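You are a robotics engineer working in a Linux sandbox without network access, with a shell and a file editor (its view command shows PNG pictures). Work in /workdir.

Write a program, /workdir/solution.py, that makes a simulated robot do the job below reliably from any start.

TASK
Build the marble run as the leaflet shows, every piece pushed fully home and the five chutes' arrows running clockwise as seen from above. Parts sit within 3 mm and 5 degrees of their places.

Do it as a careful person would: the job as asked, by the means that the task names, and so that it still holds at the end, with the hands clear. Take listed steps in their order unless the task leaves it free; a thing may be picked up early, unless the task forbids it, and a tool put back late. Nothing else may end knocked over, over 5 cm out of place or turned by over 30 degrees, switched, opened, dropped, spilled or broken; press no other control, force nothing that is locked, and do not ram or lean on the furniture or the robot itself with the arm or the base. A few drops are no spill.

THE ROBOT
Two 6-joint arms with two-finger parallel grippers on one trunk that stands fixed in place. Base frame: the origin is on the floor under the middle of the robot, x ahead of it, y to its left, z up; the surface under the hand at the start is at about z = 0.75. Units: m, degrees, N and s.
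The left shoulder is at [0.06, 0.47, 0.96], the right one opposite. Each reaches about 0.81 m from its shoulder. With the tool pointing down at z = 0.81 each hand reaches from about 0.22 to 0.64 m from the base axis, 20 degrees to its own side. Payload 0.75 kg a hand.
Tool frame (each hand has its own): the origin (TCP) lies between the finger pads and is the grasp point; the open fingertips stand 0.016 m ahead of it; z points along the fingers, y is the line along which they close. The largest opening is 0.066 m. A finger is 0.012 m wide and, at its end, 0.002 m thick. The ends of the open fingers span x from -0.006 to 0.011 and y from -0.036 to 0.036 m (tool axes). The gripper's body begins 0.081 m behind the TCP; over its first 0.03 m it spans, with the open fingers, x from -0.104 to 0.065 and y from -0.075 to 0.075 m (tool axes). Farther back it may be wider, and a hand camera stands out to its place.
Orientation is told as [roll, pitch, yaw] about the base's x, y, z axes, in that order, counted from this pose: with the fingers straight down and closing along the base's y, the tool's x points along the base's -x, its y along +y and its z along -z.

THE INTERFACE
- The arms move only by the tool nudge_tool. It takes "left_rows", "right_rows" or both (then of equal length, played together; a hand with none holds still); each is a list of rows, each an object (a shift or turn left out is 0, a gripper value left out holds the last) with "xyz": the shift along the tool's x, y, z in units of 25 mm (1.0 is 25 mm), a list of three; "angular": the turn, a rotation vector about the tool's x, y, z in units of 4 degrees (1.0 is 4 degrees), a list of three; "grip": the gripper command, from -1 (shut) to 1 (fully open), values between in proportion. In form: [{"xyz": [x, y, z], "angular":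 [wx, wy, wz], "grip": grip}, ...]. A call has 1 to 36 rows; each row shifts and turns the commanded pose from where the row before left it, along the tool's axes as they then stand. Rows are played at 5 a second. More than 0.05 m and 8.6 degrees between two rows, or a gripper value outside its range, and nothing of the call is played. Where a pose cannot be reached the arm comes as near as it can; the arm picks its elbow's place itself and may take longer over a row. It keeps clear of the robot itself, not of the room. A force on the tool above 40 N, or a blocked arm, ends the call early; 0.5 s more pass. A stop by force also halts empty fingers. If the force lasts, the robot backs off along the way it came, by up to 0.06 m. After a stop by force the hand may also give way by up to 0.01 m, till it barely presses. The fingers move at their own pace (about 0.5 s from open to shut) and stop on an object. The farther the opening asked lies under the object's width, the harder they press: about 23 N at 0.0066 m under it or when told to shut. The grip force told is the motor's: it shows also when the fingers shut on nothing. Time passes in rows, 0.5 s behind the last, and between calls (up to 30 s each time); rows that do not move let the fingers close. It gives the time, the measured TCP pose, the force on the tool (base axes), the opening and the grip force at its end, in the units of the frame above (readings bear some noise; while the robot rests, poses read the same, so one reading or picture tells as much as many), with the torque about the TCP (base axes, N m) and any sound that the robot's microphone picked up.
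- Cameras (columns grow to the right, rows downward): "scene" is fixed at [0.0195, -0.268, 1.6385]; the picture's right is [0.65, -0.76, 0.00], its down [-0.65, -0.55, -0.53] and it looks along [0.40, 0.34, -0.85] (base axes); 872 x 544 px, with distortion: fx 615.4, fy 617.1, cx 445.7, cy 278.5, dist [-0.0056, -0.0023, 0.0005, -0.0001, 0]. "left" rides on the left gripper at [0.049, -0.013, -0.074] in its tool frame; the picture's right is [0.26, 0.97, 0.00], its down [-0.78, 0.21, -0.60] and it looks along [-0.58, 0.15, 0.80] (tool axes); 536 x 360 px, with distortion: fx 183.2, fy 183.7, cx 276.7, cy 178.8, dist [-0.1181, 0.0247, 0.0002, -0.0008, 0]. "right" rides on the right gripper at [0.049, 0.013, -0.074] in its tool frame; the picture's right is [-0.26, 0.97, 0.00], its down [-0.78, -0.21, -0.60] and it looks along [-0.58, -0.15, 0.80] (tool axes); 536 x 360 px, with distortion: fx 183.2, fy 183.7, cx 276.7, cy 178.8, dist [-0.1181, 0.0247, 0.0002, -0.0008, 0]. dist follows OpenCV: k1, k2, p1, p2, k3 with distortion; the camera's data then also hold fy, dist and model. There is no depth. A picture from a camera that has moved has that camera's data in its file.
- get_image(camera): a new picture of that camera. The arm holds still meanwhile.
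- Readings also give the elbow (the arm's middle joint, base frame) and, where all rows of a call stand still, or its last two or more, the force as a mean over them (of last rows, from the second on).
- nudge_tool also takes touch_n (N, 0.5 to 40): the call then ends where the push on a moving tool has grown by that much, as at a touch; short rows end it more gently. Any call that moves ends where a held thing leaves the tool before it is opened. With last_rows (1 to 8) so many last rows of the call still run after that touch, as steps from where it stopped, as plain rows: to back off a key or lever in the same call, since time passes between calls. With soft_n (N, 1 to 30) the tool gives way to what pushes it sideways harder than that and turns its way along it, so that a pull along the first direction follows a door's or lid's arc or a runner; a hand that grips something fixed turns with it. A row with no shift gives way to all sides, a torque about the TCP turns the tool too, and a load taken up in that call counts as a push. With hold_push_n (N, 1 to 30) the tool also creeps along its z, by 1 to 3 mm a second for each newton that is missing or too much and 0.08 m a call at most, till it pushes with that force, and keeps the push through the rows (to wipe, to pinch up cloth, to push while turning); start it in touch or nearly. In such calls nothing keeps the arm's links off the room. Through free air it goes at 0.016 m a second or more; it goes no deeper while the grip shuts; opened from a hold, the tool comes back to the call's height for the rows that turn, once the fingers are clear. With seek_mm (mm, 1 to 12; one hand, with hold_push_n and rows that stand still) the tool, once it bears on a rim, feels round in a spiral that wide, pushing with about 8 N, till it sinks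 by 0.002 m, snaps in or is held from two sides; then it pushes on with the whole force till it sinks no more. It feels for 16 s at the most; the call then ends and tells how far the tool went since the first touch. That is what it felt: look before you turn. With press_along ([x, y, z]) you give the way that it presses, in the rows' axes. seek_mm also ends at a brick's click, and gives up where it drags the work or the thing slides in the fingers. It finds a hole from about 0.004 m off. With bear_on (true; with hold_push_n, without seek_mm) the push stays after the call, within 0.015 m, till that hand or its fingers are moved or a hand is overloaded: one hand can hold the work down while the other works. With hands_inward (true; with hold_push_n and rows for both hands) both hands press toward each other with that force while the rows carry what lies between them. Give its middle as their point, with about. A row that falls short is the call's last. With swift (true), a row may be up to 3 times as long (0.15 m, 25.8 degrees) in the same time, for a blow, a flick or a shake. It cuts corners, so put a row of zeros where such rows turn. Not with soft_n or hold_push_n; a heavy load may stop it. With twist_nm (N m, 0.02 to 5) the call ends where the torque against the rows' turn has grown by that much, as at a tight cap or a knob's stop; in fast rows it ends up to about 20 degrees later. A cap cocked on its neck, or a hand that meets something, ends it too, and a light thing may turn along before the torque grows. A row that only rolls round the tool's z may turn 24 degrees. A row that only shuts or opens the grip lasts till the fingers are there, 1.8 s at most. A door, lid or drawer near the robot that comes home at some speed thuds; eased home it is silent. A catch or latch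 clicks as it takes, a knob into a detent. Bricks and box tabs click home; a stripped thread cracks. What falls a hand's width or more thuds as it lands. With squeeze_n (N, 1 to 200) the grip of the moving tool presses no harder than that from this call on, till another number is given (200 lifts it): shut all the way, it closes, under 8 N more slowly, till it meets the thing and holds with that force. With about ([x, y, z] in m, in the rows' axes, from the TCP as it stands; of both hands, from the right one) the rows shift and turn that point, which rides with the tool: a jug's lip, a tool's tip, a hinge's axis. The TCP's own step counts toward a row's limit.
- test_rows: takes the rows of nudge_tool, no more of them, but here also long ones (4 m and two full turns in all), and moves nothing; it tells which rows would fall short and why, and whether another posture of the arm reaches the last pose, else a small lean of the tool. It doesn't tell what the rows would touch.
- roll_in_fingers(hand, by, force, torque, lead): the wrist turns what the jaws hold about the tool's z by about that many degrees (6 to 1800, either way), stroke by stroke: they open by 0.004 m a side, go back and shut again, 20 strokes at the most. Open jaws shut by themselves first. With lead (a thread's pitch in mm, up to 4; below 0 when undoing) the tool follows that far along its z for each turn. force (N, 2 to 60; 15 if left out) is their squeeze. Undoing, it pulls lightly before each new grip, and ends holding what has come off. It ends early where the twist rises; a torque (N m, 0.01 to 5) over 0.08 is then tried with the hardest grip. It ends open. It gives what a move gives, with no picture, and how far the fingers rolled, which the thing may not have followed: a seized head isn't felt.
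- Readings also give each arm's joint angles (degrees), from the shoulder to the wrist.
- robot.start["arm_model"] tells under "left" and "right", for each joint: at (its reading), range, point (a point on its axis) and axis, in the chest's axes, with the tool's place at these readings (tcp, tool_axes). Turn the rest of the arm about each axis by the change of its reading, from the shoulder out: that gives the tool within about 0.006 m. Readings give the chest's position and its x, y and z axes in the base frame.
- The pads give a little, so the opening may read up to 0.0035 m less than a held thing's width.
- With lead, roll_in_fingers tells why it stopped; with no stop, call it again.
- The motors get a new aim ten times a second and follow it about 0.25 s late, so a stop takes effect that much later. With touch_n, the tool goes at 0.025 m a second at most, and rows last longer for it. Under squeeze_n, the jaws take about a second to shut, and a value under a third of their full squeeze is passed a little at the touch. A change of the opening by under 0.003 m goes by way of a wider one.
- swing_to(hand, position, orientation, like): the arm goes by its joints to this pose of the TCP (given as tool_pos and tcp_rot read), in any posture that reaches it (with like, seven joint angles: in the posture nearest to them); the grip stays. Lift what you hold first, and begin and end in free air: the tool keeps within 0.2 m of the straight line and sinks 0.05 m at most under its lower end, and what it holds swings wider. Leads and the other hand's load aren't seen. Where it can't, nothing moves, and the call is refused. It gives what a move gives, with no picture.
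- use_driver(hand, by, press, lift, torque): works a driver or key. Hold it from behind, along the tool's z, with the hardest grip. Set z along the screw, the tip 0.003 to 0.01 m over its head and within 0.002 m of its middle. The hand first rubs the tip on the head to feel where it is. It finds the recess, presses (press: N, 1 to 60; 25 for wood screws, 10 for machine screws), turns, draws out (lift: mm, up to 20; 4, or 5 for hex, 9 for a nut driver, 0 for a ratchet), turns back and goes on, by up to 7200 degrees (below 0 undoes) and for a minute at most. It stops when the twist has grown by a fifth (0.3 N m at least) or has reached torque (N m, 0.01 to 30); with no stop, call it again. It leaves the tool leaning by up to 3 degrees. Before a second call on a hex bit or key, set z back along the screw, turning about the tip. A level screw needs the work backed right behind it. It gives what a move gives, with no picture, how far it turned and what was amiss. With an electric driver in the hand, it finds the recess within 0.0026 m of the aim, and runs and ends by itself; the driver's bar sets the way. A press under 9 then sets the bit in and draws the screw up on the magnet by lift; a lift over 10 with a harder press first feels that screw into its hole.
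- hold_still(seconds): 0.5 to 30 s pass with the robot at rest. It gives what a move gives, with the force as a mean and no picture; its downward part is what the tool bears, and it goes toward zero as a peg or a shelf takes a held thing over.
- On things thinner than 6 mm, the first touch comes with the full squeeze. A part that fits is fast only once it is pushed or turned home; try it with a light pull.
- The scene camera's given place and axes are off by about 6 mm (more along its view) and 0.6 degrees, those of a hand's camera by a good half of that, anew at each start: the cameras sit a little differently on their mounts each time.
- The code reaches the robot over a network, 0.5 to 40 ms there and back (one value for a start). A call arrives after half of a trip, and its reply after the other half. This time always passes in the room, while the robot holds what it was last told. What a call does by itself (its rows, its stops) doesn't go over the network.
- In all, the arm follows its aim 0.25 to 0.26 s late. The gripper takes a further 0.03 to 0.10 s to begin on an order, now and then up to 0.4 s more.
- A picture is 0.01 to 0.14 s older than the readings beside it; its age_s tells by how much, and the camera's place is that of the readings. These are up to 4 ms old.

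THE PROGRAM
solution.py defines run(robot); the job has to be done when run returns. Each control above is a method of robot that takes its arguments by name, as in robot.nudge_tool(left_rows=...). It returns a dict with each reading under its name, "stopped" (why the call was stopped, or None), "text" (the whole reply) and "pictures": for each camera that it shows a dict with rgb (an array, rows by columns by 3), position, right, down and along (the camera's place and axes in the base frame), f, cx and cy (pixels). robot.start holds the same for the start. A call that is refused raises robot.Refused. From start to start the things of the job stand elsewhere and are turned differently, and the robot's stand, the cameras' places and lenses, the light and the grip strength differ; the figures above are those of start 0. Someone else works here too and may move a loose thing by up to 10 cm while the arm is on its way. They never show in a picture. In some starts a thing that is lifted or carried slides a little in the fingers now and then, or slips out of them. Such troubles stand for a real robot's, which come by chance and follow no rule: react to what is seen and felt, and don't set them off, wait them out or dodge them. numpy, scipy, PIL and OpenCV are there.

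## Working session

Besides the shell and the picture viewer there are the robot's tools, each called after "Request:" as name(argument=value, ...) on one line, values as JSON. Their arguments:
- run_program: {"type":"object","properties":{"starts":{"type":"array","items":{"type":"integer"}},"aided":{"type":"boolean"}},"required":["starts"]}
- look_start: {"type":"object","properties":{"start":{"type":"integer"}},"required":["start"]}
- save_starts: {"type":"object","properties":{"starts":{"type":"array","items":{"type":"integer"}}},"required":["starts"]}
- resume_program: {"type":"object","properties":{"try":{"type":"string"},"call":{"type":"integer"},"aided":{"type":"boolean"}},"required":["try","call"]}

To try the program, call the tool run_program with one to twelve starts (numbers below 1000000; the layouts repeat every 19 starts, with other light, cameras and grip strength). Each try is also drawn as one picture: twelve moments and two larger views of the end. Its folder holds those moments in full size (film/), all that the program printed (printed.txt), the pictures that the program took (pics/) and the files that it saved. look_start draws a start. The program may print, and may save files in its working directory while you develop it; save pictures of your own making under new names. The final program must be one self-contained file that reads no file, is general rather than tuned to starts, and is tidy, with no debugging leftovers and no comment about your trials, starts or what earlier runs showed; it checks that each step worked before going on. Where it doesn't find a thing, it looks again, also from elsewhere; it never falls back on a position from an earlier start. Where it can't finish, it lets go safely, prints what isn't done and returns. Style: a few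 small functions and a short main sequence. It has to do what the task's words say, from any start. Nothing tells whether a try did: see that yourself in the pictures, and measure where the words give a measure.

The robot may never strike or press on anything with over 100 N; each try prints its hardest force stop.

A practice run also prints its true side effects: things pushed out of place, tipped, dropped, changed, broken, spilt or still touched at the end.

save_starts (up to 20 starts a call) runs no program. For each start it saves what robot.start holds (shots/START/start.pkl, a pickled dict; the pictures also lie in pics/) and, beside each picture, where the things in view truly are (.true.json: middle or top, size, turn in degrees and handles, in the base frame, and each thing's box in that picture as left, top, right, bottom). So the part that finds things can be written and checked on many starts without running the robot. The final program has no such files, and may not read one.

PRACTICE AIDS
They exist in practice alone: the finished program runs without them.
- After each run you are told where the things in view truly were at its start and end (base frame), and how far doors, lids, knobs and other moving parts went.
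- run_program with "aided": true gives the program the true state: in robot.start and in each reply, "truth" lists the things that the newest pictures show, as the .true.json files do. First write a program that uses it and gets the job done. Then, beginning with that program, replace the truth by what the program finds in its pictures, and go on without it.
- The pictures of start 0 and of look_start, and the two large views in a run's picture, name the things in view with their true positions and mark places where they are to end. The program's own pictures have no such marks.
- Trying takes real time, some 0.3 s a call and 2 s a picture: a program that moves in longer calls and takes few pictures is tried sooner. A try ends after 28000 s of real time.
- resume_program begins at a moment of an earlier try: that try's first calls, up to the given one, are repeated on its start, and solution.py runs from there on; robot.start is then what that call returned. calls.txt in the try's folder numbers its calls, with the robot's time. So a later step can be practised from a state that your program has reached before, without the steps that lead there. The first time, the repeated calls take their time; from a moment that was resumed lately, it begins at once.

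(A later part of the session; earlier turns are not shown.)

View /workdir/v/sc0.png

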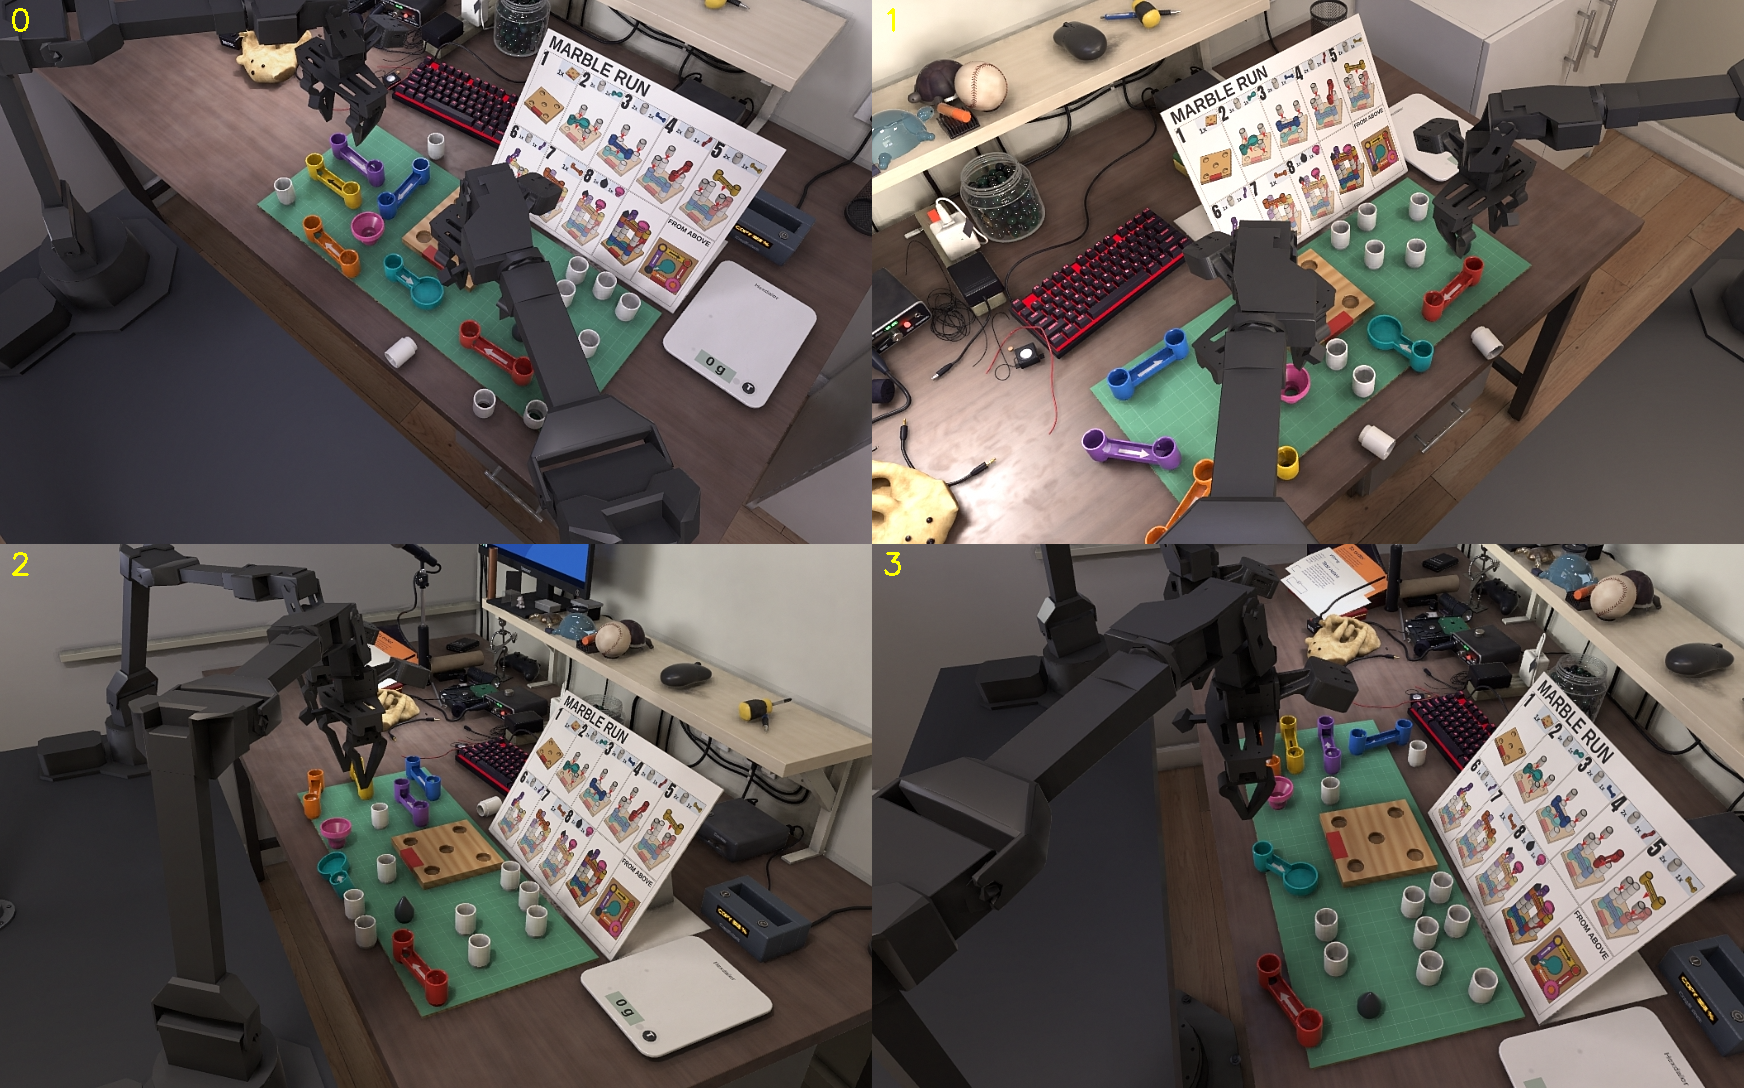

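View /workdir/v/leaf0.png

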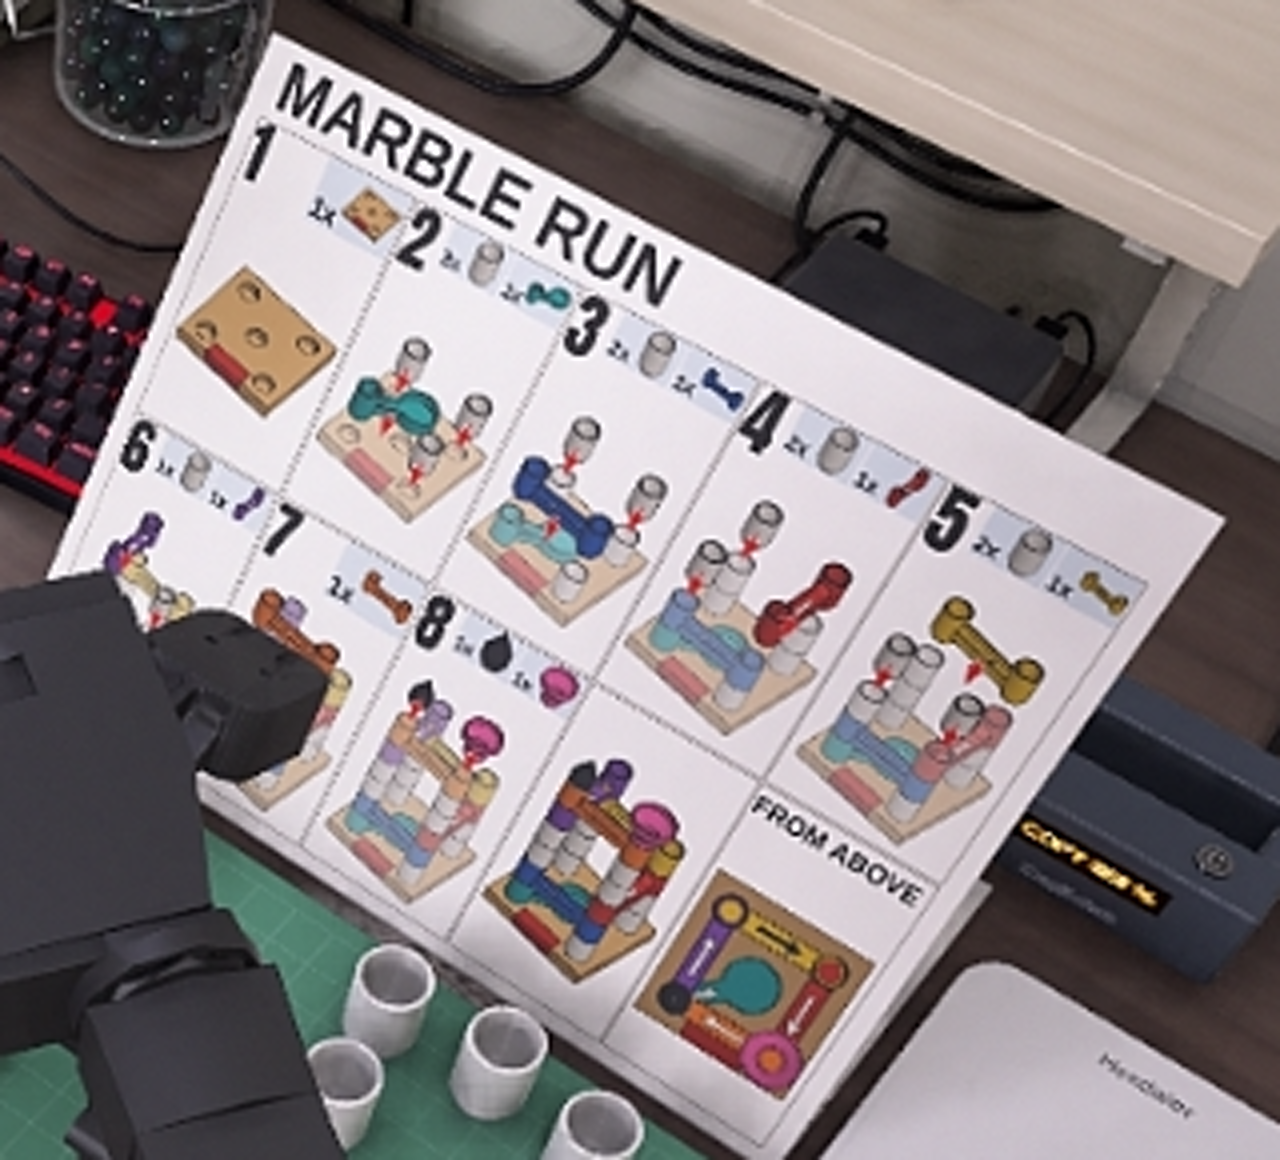

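View /workdir/v/sc1.png

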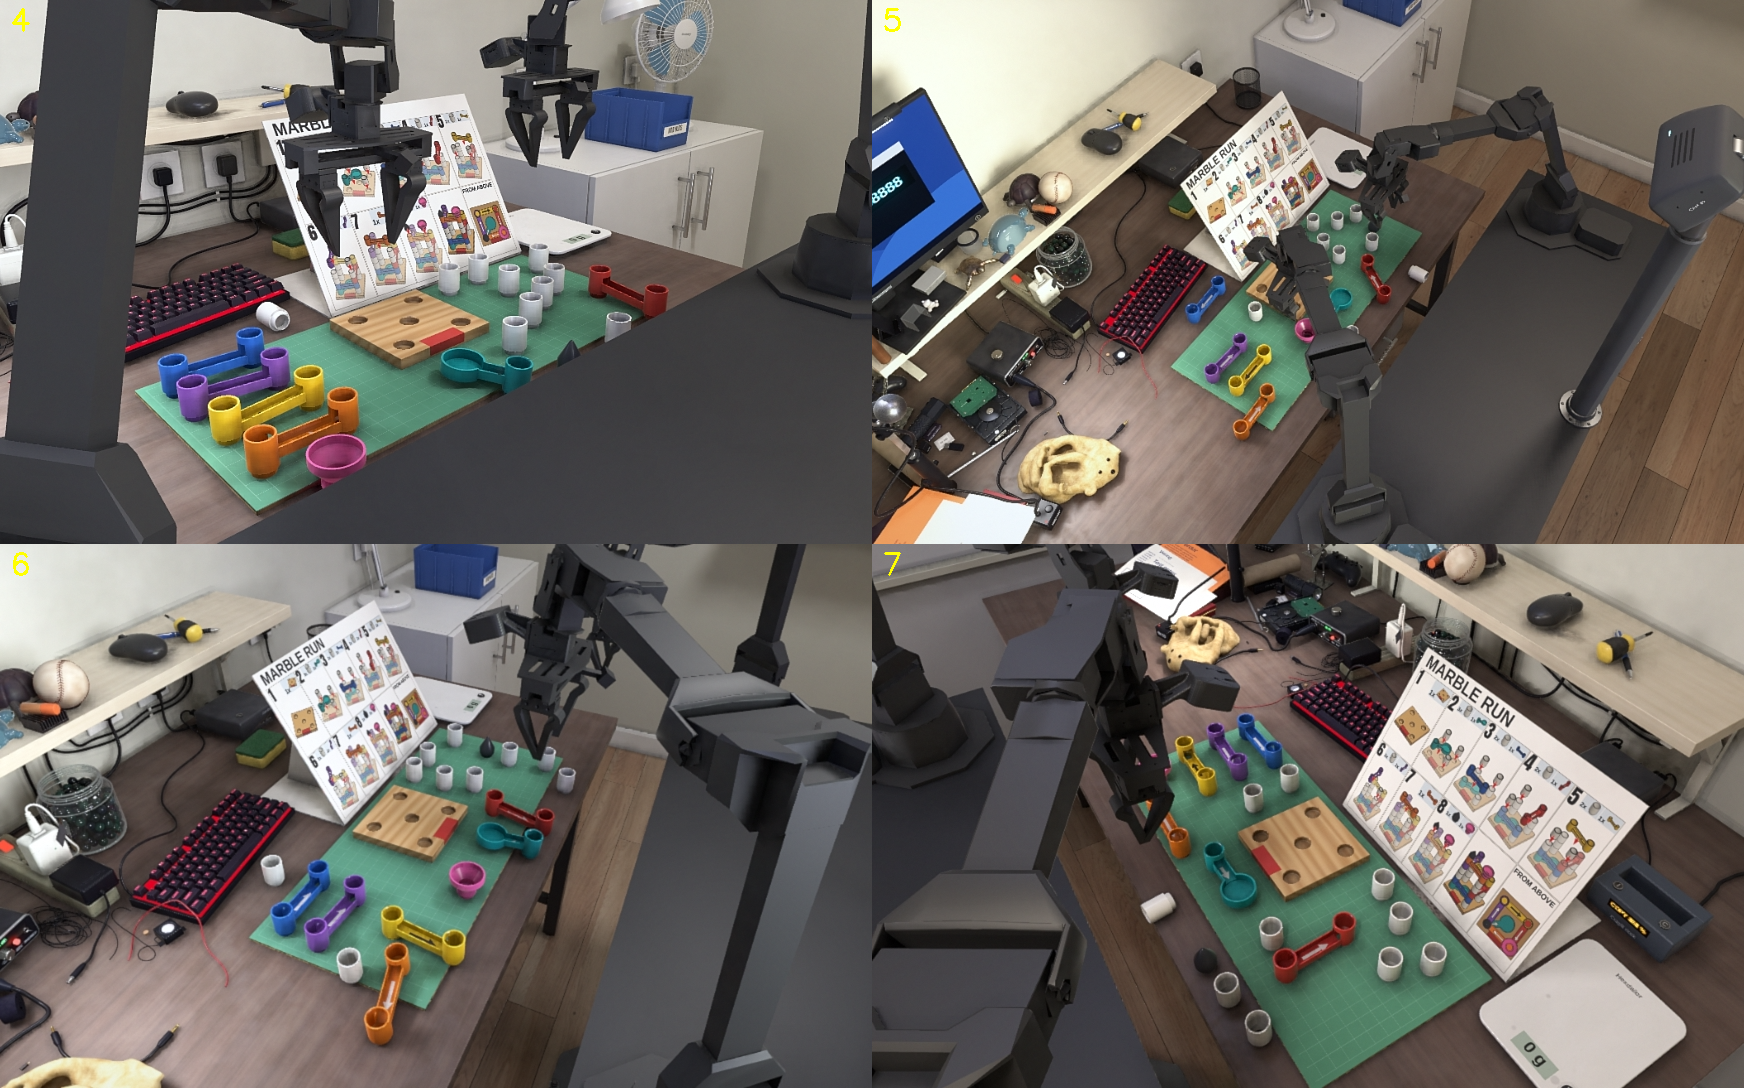

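View /workdir/v/sc2.png

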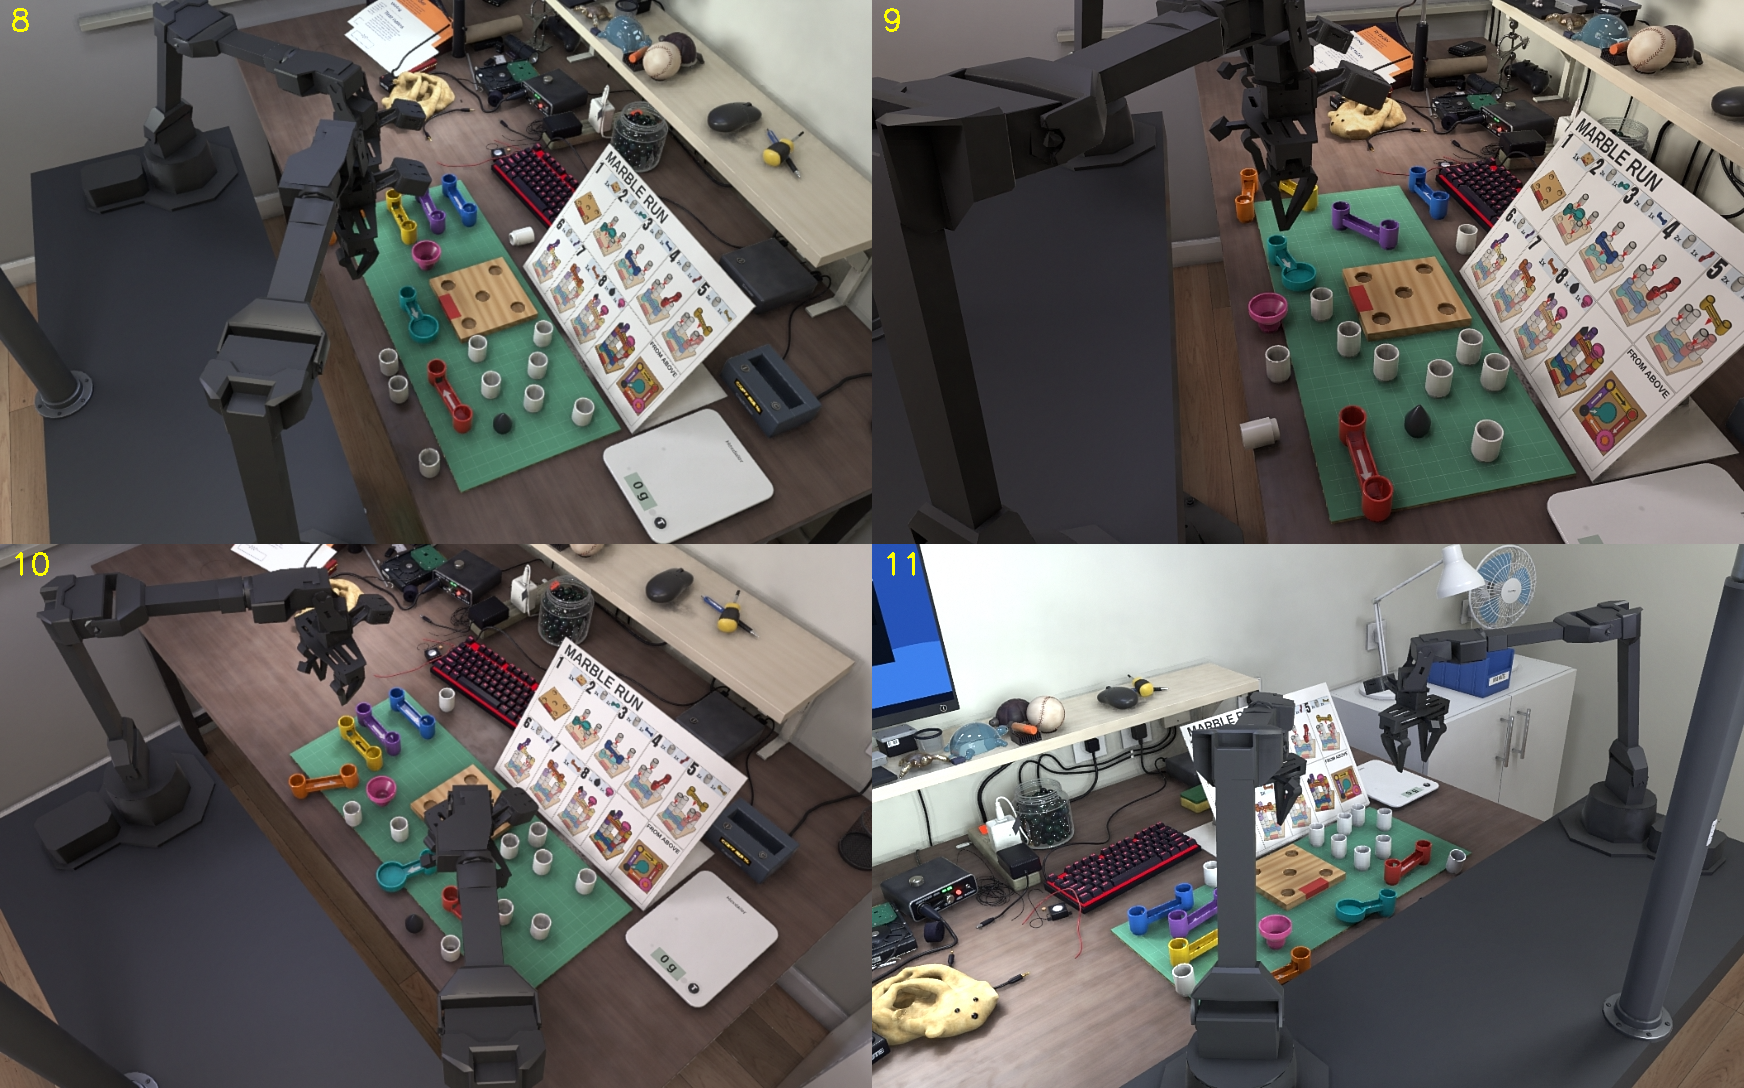

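View /workdir/v/sc3.png

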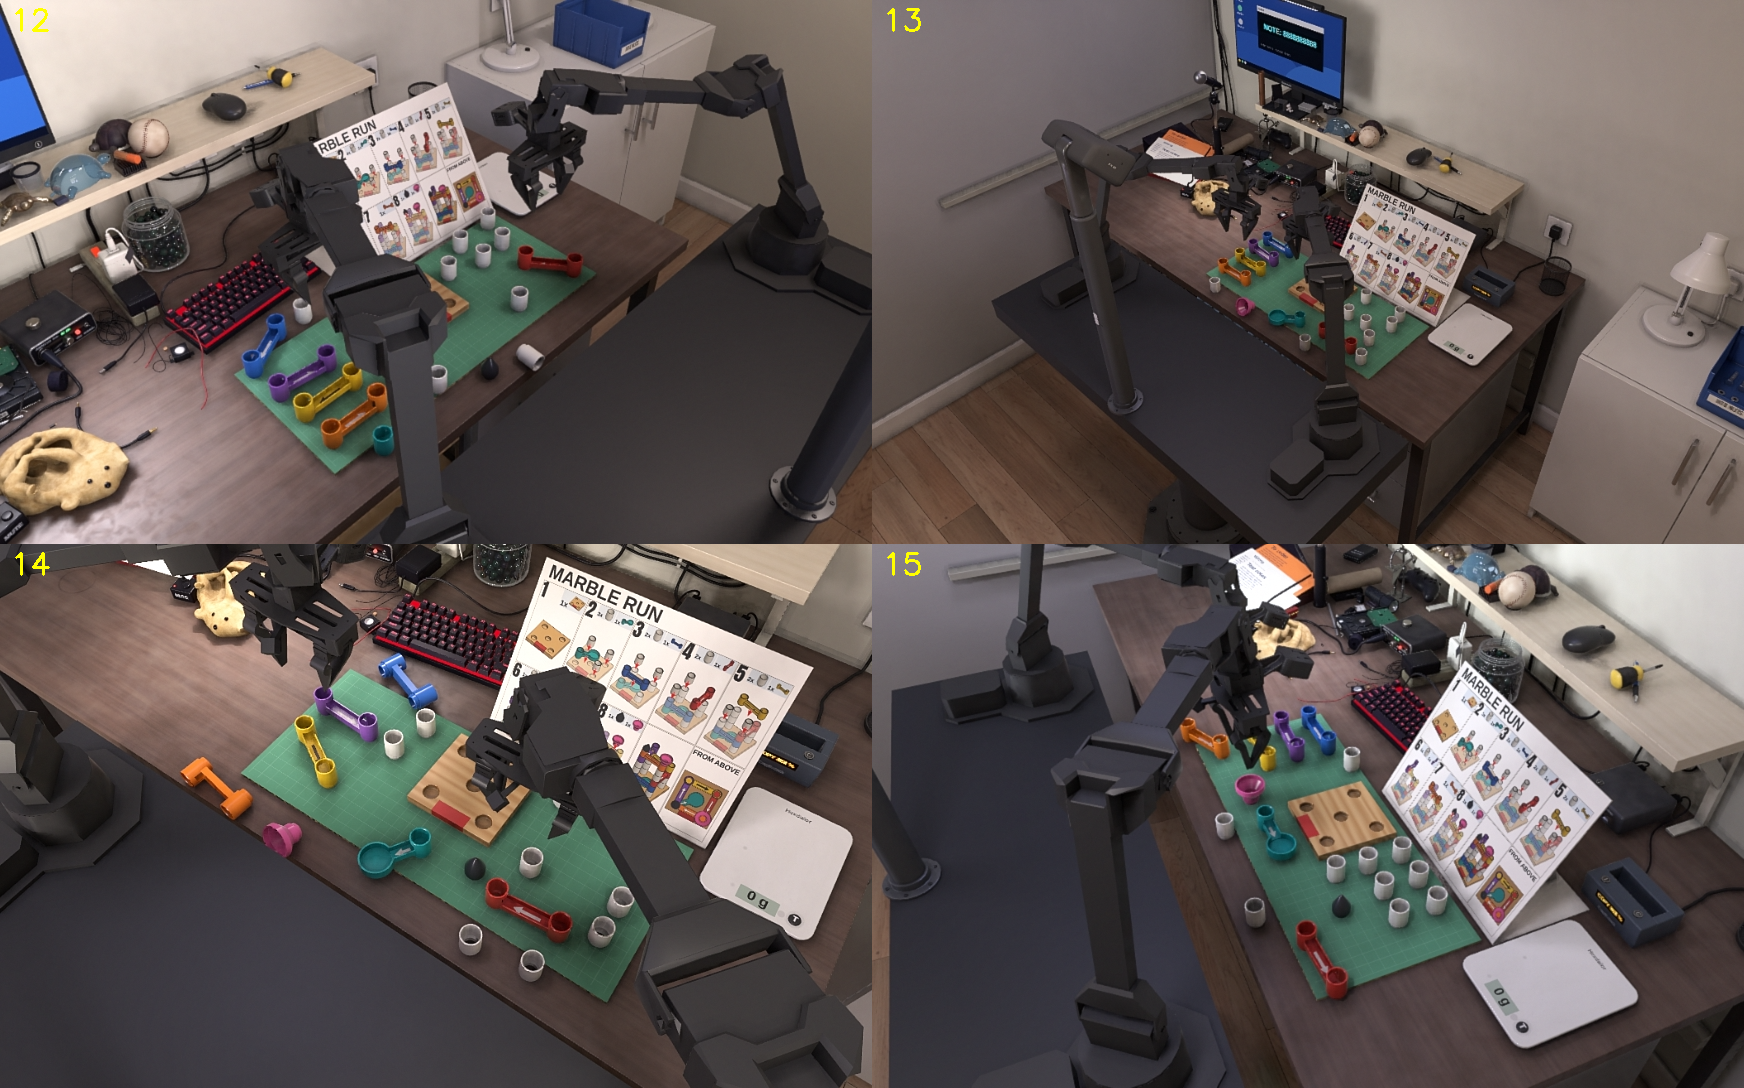

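View /workdir/v/sc4.png

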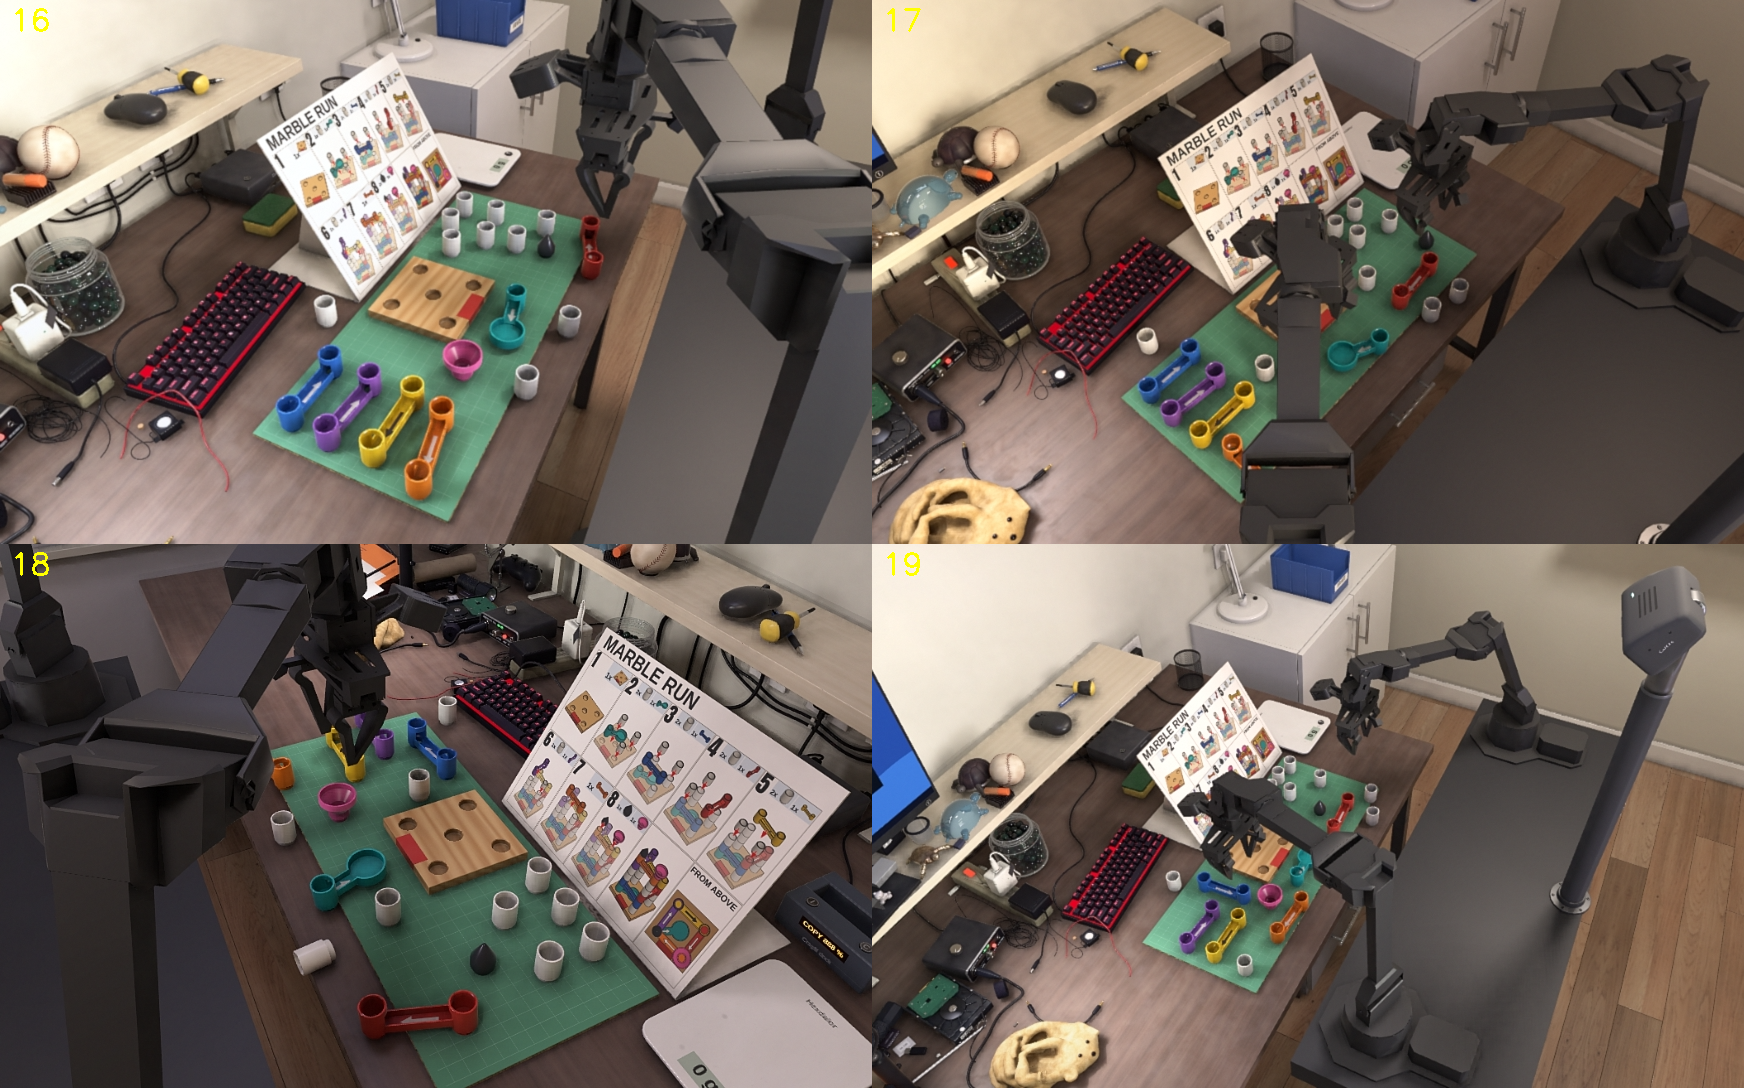

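```bash
cd /workdir && cat > tr.py <<'E'
import json,glob
def truth(s):
    T={}
    for c in ['scene','left','right']:
        for t in json.load(open(f'shots/{s}/pics/000_{c}.true.json'))['things']:
            T[(t['name'],tuple(t.get('centre',t.get('top'))))]=t
    return list(T.values())
E
python3 -c "
from tr import *
import pickle
names=set()
for s in range(20):
    T=truth(s)
    d=pickle.load(open(f'shots/{s}/start.pkl','rb'))
    p=d['pictures']['scene']
    print(s,len(T),'cam',p['position'],p['f'],'chest',d['chest position'],d['chest axes'][0],'hf',d['pictures']['left']['f'],d['pictures']['right']['f'])
    for t in T:
        names.add(t['name'])
        if t['tilt']>1: print('    ',t['name'],t['centre'],t['yaw'],t['tilt'],t['foot_top_z'])
print(names)
"

```

```text
0 16 cam [ 0.0195 -0.268   1.6385] 615.4 chest [0.0, 0.0002, 0.96] [1.0, -0.0002, 0.0] hf 183.2 183.2
     column tube [0.336, -0.16, 0.778] -40.0 2 [0.755, 0.8]
     column tube [0.287, 0.061, 0.765] -95.0 90 [0.746, 0.785]
1 16 cam [0.0371 0.4128 1.6653] 708.2 chest [-0.0, 0.0, 0.96] [1.0, -0.0002, 0.0] hf 183.2 183.2
     purple chute [0.532, 0.327, 0.775] -140.0 4 [0.749, 0.801]
     orange chute [0.415, 0.321, 0.775] 108.0 5 [0.748, 0.802]
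     column tube [0.328, -0.175, 0.765] -102.0 90 [0.746, 0.785]
     column tube [0.323, 0.066, 0.765] 101.0 90 [0.743, 0.788]
2 16 cam [ 0.0609 -1.0325  1.5157] 735.8 chest [0.0001, -0.0002, 0.9601] [1.0, -0.0002, 0.0] hf 183.2 183.2
     finish dish [0.316, -0.013, 0.774] 89.0 19 [0.744, 0.805]
     yellow chute [0.463, 0.294, 0.775] -97.0 4 [0.749, 0.801]
     column tube [0.663, 0.09, 0.765] -79.0 90 [0.746, 0.785]
3 16 cam [ 0.2674 -0.6563  1.4917] 603.2 chest [-0.0001, -0.0001, 0.9601] [1.0, -0.0002, 0.0] hf 183.2 183.2
     blue chute [0.607, 0.232, 0.775] -171.0 4 [0.749, 0.801]
     red chute [0.321, -0.274, 0.775] 110.0 5 [0.748, 0.802]
4 16 cam [-0.2252  0.5007  1.2043] 734.7 chest [0.0002, -0.0, 0.9601] [1.0, -0.0002, 0.0] hf 183.2 183.2
     finish dish [0.3, -0.047, 0.776] 20.0 6 [0.748, 0.804]
     column tube [0.618, 0.053, 0.766] -94.0 91 [0.746, 0.786]
5 16 cam [-0.145   0.8983  2.235 ] 735.8 chest [0.0001, -0.0, 0.9599] [1.0, -0.0002, 0.0] hf 183.2 183.2
     red chute [0.349, -0.096, 0.775] -34.0 4 [0.749, 0.801]
     orange chute [0.381, 0.362, 0.775] -88.0 4 [0.749, 0.801]
     column tube [0.271, -0.177, 0.765] 89.0 90 [0.746, 0.785]
6 16 cam [0.1733 0.7952 1.4558] 610.0 chest [0.0001, -0.0, 0.96] [1.0, -0.0002, 0.0] hf 183.2 183.2
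     finish dish [0.391, 0.012, 0.776] 6.0 6 [0.748, 0.804]
     red chute [0.398, -0.062, 0.775] 175.0 5 [0.748, 0.802]
     orange chute [0.429, 0.379, 0.775] 104.0 5 [0.748, 0.802]
     column tube [0.496, 0.366, 0.777] 70.0 3 [0.754, 0.801]
7 16 cam [ 0.1867 -0.6085  1.5288] 632.0 chest [0.0001, -0.0001, 0.96] [1.0, 0.0, 0.0] hf 183.2 183.2
     column tube [0.276, -0.01, 0.765] -85.0 90 [0.743, 0.788]
8 16 cam [ 0.1158 -0.8244  1.8308] 735.8 chest [0.0, 0.0001, 0.96] [1.0, 0.0, 0.0] hf 183.2 183.2
     orange chute [0.34, 0.275, 0.775] 27.0 4 [0.749, 0.801]
     column tube [0.66, 0.098, 0.765] -93.0 90 [0.746, 0.785]
9 16 cam [ 0.2421 -0.7429  1.3841] 642.5 chest [-0.0, 0.0, 0.9599] [1.0, -0.0002, 0.0] hf 183.2 183.2
     yellow chute [0.413, 0.321, 0.775] 111.0 5 [0.748, 0.802]
     column tube [0.271, -0.233, 0.766] -86.0 91 [0.746, 0.786]
10 16 cam [-0.0148 -0.482   1.9179] 735.8 chest [0.0001, 0.0001, 0.9599] [1.0, 0.0, 0.0] hf 183.2 183.2
     orange chute [0.342, 0.351, 0.775] -27.0 4 [0.749, 0.801]
11 16 cam [-0.4485  0.8317  1.5445] 735.8 chest [0.0001, 0.0001, 0.96] [1.0, 0.0, 0.0] hf 183.2 183.2
     finish dish [0.284, 0.011, 0.776] 65.0 6 [0.748, 0.804]
     column tube [0.264, -0.228, 0.774] 177.0 17 [0.746, 0.801]
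     column tube [0.342, 0.366, 0.777] 67.0 4 [0.754, 0.801]
12 16 cam [-0.269   0.7531  1.7443] 735.8 chest [0.0001, -0.0001, 0.9599] [1.0, 0.0, 0.0] hf 183.2 183.2
     blue chute [0.62, 0.349, 0.775] 121.0 4 [0.749, 0.801]
     column tube [0.272, 0.021, 0.766] -90.0 91 [0.743, 0.789]
13 16 cam [-0.8147 -1.1782  2.2587] 735.8 chest [0.0, 0.0001, 0.9602] [1.0, -0.0002, 0.0] hf 183.2 183.2
14 16 cam [-0.0723 -0.3016  1.6592] 677.3 chest [-0.0001, 0.0001, 0.9603] [1.0, -0.0002, 0.0] hf 183.2 183.2
     blue chute [0.593, 0.257, 0.769] -110.0 90 [0.749, 0.789]
     orange chute [0.234, 0.374, 0.766] 85.0 90 [0.75, 0.782]
15 16 cam [ 0.0955 -0.9826  1.7277] 735.8 chest [0.0001, 0.0, 0.9599] [1.0, -0.0002, 0.0] hf 183.2 183.2
     orange chute [0.35, 0.254, 0.775] -63.0 4 [0.749, 0.801]
16 16 cam [0.1672 0.7098 1.4335] 623.7 chest [0.0001, 0.0001, 0.96] [1.0, 0.0, 0.0] hf 183.2 183.2
     red chute [0.321, -0.202, 0.775] -71.0 4 [0.749, 0.801]
17 16 cam [-0.0638  0.5766  1.889 ] 735.8 chest [0.0001, 0.0002, 0.9601] [1.0, -0.0002, 0.0] hf 183.2 183.2
     orange chute [0.346, 0.272, 0.775] -6.0 4 [0.749, 0.801]
18 16 cam [ 0.1616 -0.6817  1.4523] 698.5 chest [0.0003, -0.0001, 0.96] [1.0, -0.0002, 0.0] hf 183.2 183.2
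     finish dish [0.353, -0.036, 0.776] 18.0 6 [0.748, 0.804]
     red chute [0.345, -0.272, 0.775] 154.0 5 [0.748, 0.802]
     orange chute [0.328, 0.264, 0.775] -76.0 4 [0.749, 0.801]
     column tube [0.271, -0.134, 0.765] 94.0 90 [0.746, 0.785]
19 16 cam [-0.1385  1.1129  2.141 ] 735.8 chest [-0.0001, 0.0, 0.9599] [1.0, 0.0, 0.0] hf 183.2 183.2
     column tube [0.336, -0.16, 0.778] -39.0 2 [0.755, 0.8]
     column tube [0.287, 0.061, 0.765] -95.0 90 [0.746, 0.785]
{'yellow chute', 'purple chute', 'blue chute', 'finish dish', 'orange chute', 'red chute', 'column tube'}
```

Request:
look_start(start=14)

```text
time_s: 0.0
left_tool_pos: [0.3071, 0.1757, 1.0804]
left_tcp_rot: [0.7, 0.5, -0.2]
left_wrist_force: [0.3, -0.7, -0.3]
left_torque: [0.01, 0.01, 0.05]
left_gripper_width: 0.0661
left_grasp_force: 0.1
left_joint angles: [50.0, 5.6, 0.0, 79.2, 0.0, 96.1, 49.8]
left_elbow: [0.1169, 0.4018, 1.253]
right_tool_pos: [0.3259, -0.1343, 1.0115]
right_tcp_rot: [-0.7, 0.6, 0.2]
right_wrist_force: [-0.4, -0.3, -0.4]
right_torque: [0.02, -0.01, 0.02]
right_gripper_width: 0.0658
right_grasp_force: 0.0
right_joint angles: [51.6, 14.4, 0.0, 80.2, 0.0, 86.2, 51.4]
right_elbow: [0.1443, -0.3655, 1.2371]
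chest position: [-0.0001, 0.0001, 0.9603]
chest axes: [[1.0, -0.0002, 0.0], [0.0002, 1.0, 0.0], [0.0, 0.0, 1.0]]
pictures: runs/002_start14/pics/000_scene.png, runs/002_start14/pics/000_right.png, runs/002_start14/pics/000_left.png
```

View /workdir/runs/002_start14/pics/000_scene.png

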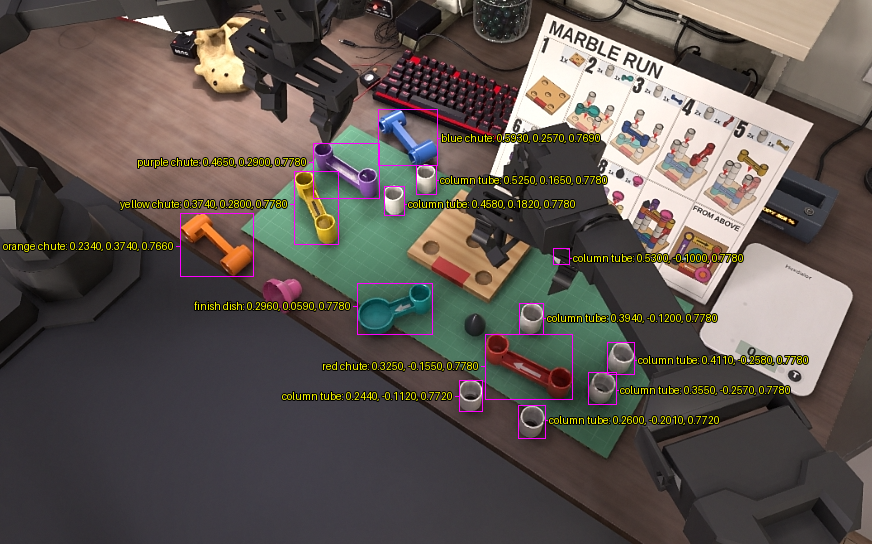

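Request:
save_starts(starts=[20,21,22,23,24,25,26,27,28,29,30,31,32,33,34,35,36,37,52,71])

```text
shots/20: start.pkl, pics/000_scene.true.json, pics/000_right.true.json, pics/000_left.true.json
shots/21: start.pkl, pics/000_scene.true.json, pics/000_right.true.json, pics/000_left.true.json
shots/22: start.pkl, pics/000_scene.true.json, pics/000_right.true.json, pics/000_left.true.json
shots/23: start.pkl, pics/000_scene.true.json, pics/000_right.true.json, pics/000_left.true.json
shots/24: start.pkl, pics/000_scene.true.json, pics/000_right.true.json, pics/000_left.true.json
shots/25: start.pkl, pics/000_scene.true.json, pics/000_right.true.json, pics/000_left.true.json
shots/26: start.pkl, pics/000_scene.true.json, pics/000_right.true.json, pics/000_left.true.json
shots/27: start.pkl, pics/000_scene.true.json, pics/000_right.true.json, pics/000_left.true.json
shots/28: start.pkl, pics/000_scene.true.json, pics/000_right.true.json, pics/000_left.true.json
shots/29: start.pkl, pics/000_scene.true.json, pics/000_right.true.json, pics/000_left.true.json
shots/30: start.pkl, pics/000_scene.true.json, pics/000_right.true.json, pics/000_left.true.json
shots/31: start.pkl, pics/000_scene.true.json, pics/000_right.true.json, pics/000_left.true.json
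shots/32: start.pkl, pics/000_scene.true.json, pics/000_right.true.json, pics/000_left.true.json
shots/33: start.pkl, pics/000_scene.true.json, pics/000_right.true.json, pics/000_left.true.json
shots/34: start.pkl, pics/000_scene.true.json, pics/000_right.true.json, pics/000_left.true.json
shots/35: start.pkl, pics/000_scene.true.json, pics/000_right.true.json, pics/000_left.true.json
shots/36: start.pkl, pics/000_scene.true.json, pics/000_right.true.json, pics/000_left.true.json
shots/37: start.pkl, pics/000_scene.true.json, pics/000_right.true.json, pics/000_left.true.json
shots/52: start.pkl, pics/000_scene.true.json, pics/000_right.true.json, pics/000_left.true.json
shots/71: start.pkl, pics/000_scene.true.json, pics/000_right.true.json, pics/000_left.true.json
```

```bash
cd /workdir && cat > util.py <<'E'
import numpy as np, cv2, pickle, json
def load(s): return pickle.load(open(f'shots/{s}/start.pkl','rb'))
def proj(p,X):
    X=np.asarray(X,float)
    R=np.array([p['right'],p['down'],p['along']])
    c=(X-p['position'])@R.T
    x=c[...,0]/c[...,2];y=c[...,1]/c[...,2]
    k1,k2,p1,p2,k3=p['dist']
    r2=x*x+y*y
    g=1+k1*r2+k2*r2**2+k3*r2**3
    xd=x*g+2*p1*x*y+p2*(r2+2*x*x);yd=y*g+p1*(r2+2*y*y)+2*p2*x*y
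    return np.stack([p['f']*xd+p['cx'],p['fy']*yd+p['cy']],-1)
def top(p,z=0.76,res=0.0016,xr=(0.15,0.8),yr=(-0.42,0.52)):
    xs=np.arange(xr[1],xr[0],-res);ys=np.arange(yr[1],yr[0],-res)
    X=np.stack(list(np.meshgrid(xs,ys,indexing='ij'))+[np.full((len(xs),len(ys)),z)],-1)
    uv=proj(p,X).astype(np.float32)
    return cv2.remap(p['rgb'][:,:,::-1],uv[...,0],uv[...,1],cv2.INTER_LINEAR)
E
python3 -c "
from util import *
from tr import *
ims=[]
for s in range(19):
    c=[load(k)['pictures']['scene'] for k in (s,s+19)]
    p=min(c,key=lambda p:p['along'][2])
    im=top(p)
    for t in truth(s):
        x,y,_=t['centre']
        cv2.circle(im,(int((0.52-y)/.0016),int((0.8-x)/.0016)),3,(0,0,255),-1)
    for x in np.arange(.2,.81,.1): cv2.putText(im,'%.1f'%x,(0,int((0.8-x)/.0016)+4),0,.4,(0,255,255),1)
    for y in np.arange(-.4,.51,.1): cv2.putText(im,'|%.1f'%y,(int((0.52-y)/.0016),400),0,.4,(0,255,255),1)
    cv2.putText(im,str(s),(30,30),0,1,(0,255,255),2)
    ims.append(im)
ims+= [ims[0]*0]*2
cv2.imwrite('v/top0.png',np.vstack([np.hstack(ims[i:i+3]) for i in (0,3,6)]))
cv2.imwrite('v/top1.png',np.vstack([np.hstack(ims[i:i+3]) for i in (9,12,15,18)]))
for s in list(range(19,38))+[52,71]:
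    p=load(s)['pictures']['scene']
    print(s,s%19,p['position'],p['f'],[(t['name'],t['centre'],t['tilt']) for t in truth(s) if t['tilt']>10])
"

```

```text
19 0 [-0.1385  1.1129  2.141 ] 735.8 [('column tube', [0.287, 0.061, 0.765], 90)]
20 1 [ 0.299  -0.5654  1.6031] 613.7 [('column tube', [0.328, -0.175, 0.765], 90), ('column tube', [0.323, 0.067, 0.765], 90)]
21 2 [0.1516 0.7056 1.4096] 628.9 [('finish dish', [0.316, -0.013, 0.774], 19), ('column tube', [0.663, 0.091, 0.765], 90)]
22 3 [ 0.1221 -0.6723  1.4147] 655.4 []
23 4 [ 0.2186 -0.757   1.4177] 697.1 [('column tube', [0.618, 0.053, 0.766], 91)]
24 5 [-0.1254  0.5964  1.919 ] 735.8 [('column tube', [0.271, -0.177, 0.765], 90)]
25 6 [ 0.1623 -0.9428  1.6239] 735.8 []
26 7 [ 0.2565 -0.7327  1.3919] 726.1 [('column tube', [0.276, -0.01, 0.765], 90)]
27 8 [-0.3374 -1.4839  2.3115] 735.8 [('column tube', [0.66, 0.098, 0.765], 90)]
28 9 [0.1451 0.7258 1.397 ] 568.5 [('column tube', [0.271, -0.233, 0.766], 91)]
29 10 [0.0587 0.7605 1.4805] 725.0 []
30 11 [-0.2513 -0.488   1.3626] 735.8 [('column tube', [0.264, -0.228, 0.774], 17)]
31 12 [-0.8895 -1.1859  2.0871] 735.8 [('column tube', [0.272, 0.021, 0.766], 91)]
32 13 [0.1736 0.6409 1.489 ] 627.5 []
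33 14 [ 0.1978 -0.7982  1.1054] 735.8 [('blue chute', [0.593, 0.257, 0.769], 90), ('orange chute', [0.234, 0.374, 0.766], 90)]
34 15 [ 0.1157 -0.7982  1.3761] 735.8 []
35 16 [ 0.2359 -0.6529  1.4054] 646.3 []
36 17 [ 0.1143 -0.6704  1.4068] 696.7 []
37 18 [ 0.2512 -0.6887  1.4707] 628.5 [('column tube', [0.271, -0.134, 0.765], 90)]
52 14 [ 0.2222 -0.6864  1.4056] 707.4 [('blue chute', [0.593, 0.257, 0.769], 90), ('orange chute', [0.234, 0.374, 0.766], 90)]
71 14 [-0.5544 -1.0093  1.8257] 735.8 [('blue chute', [0.593, 0.257, 0.769], 90), ('orange chute', [0.234, 0.374, 0.766], 90)]
```

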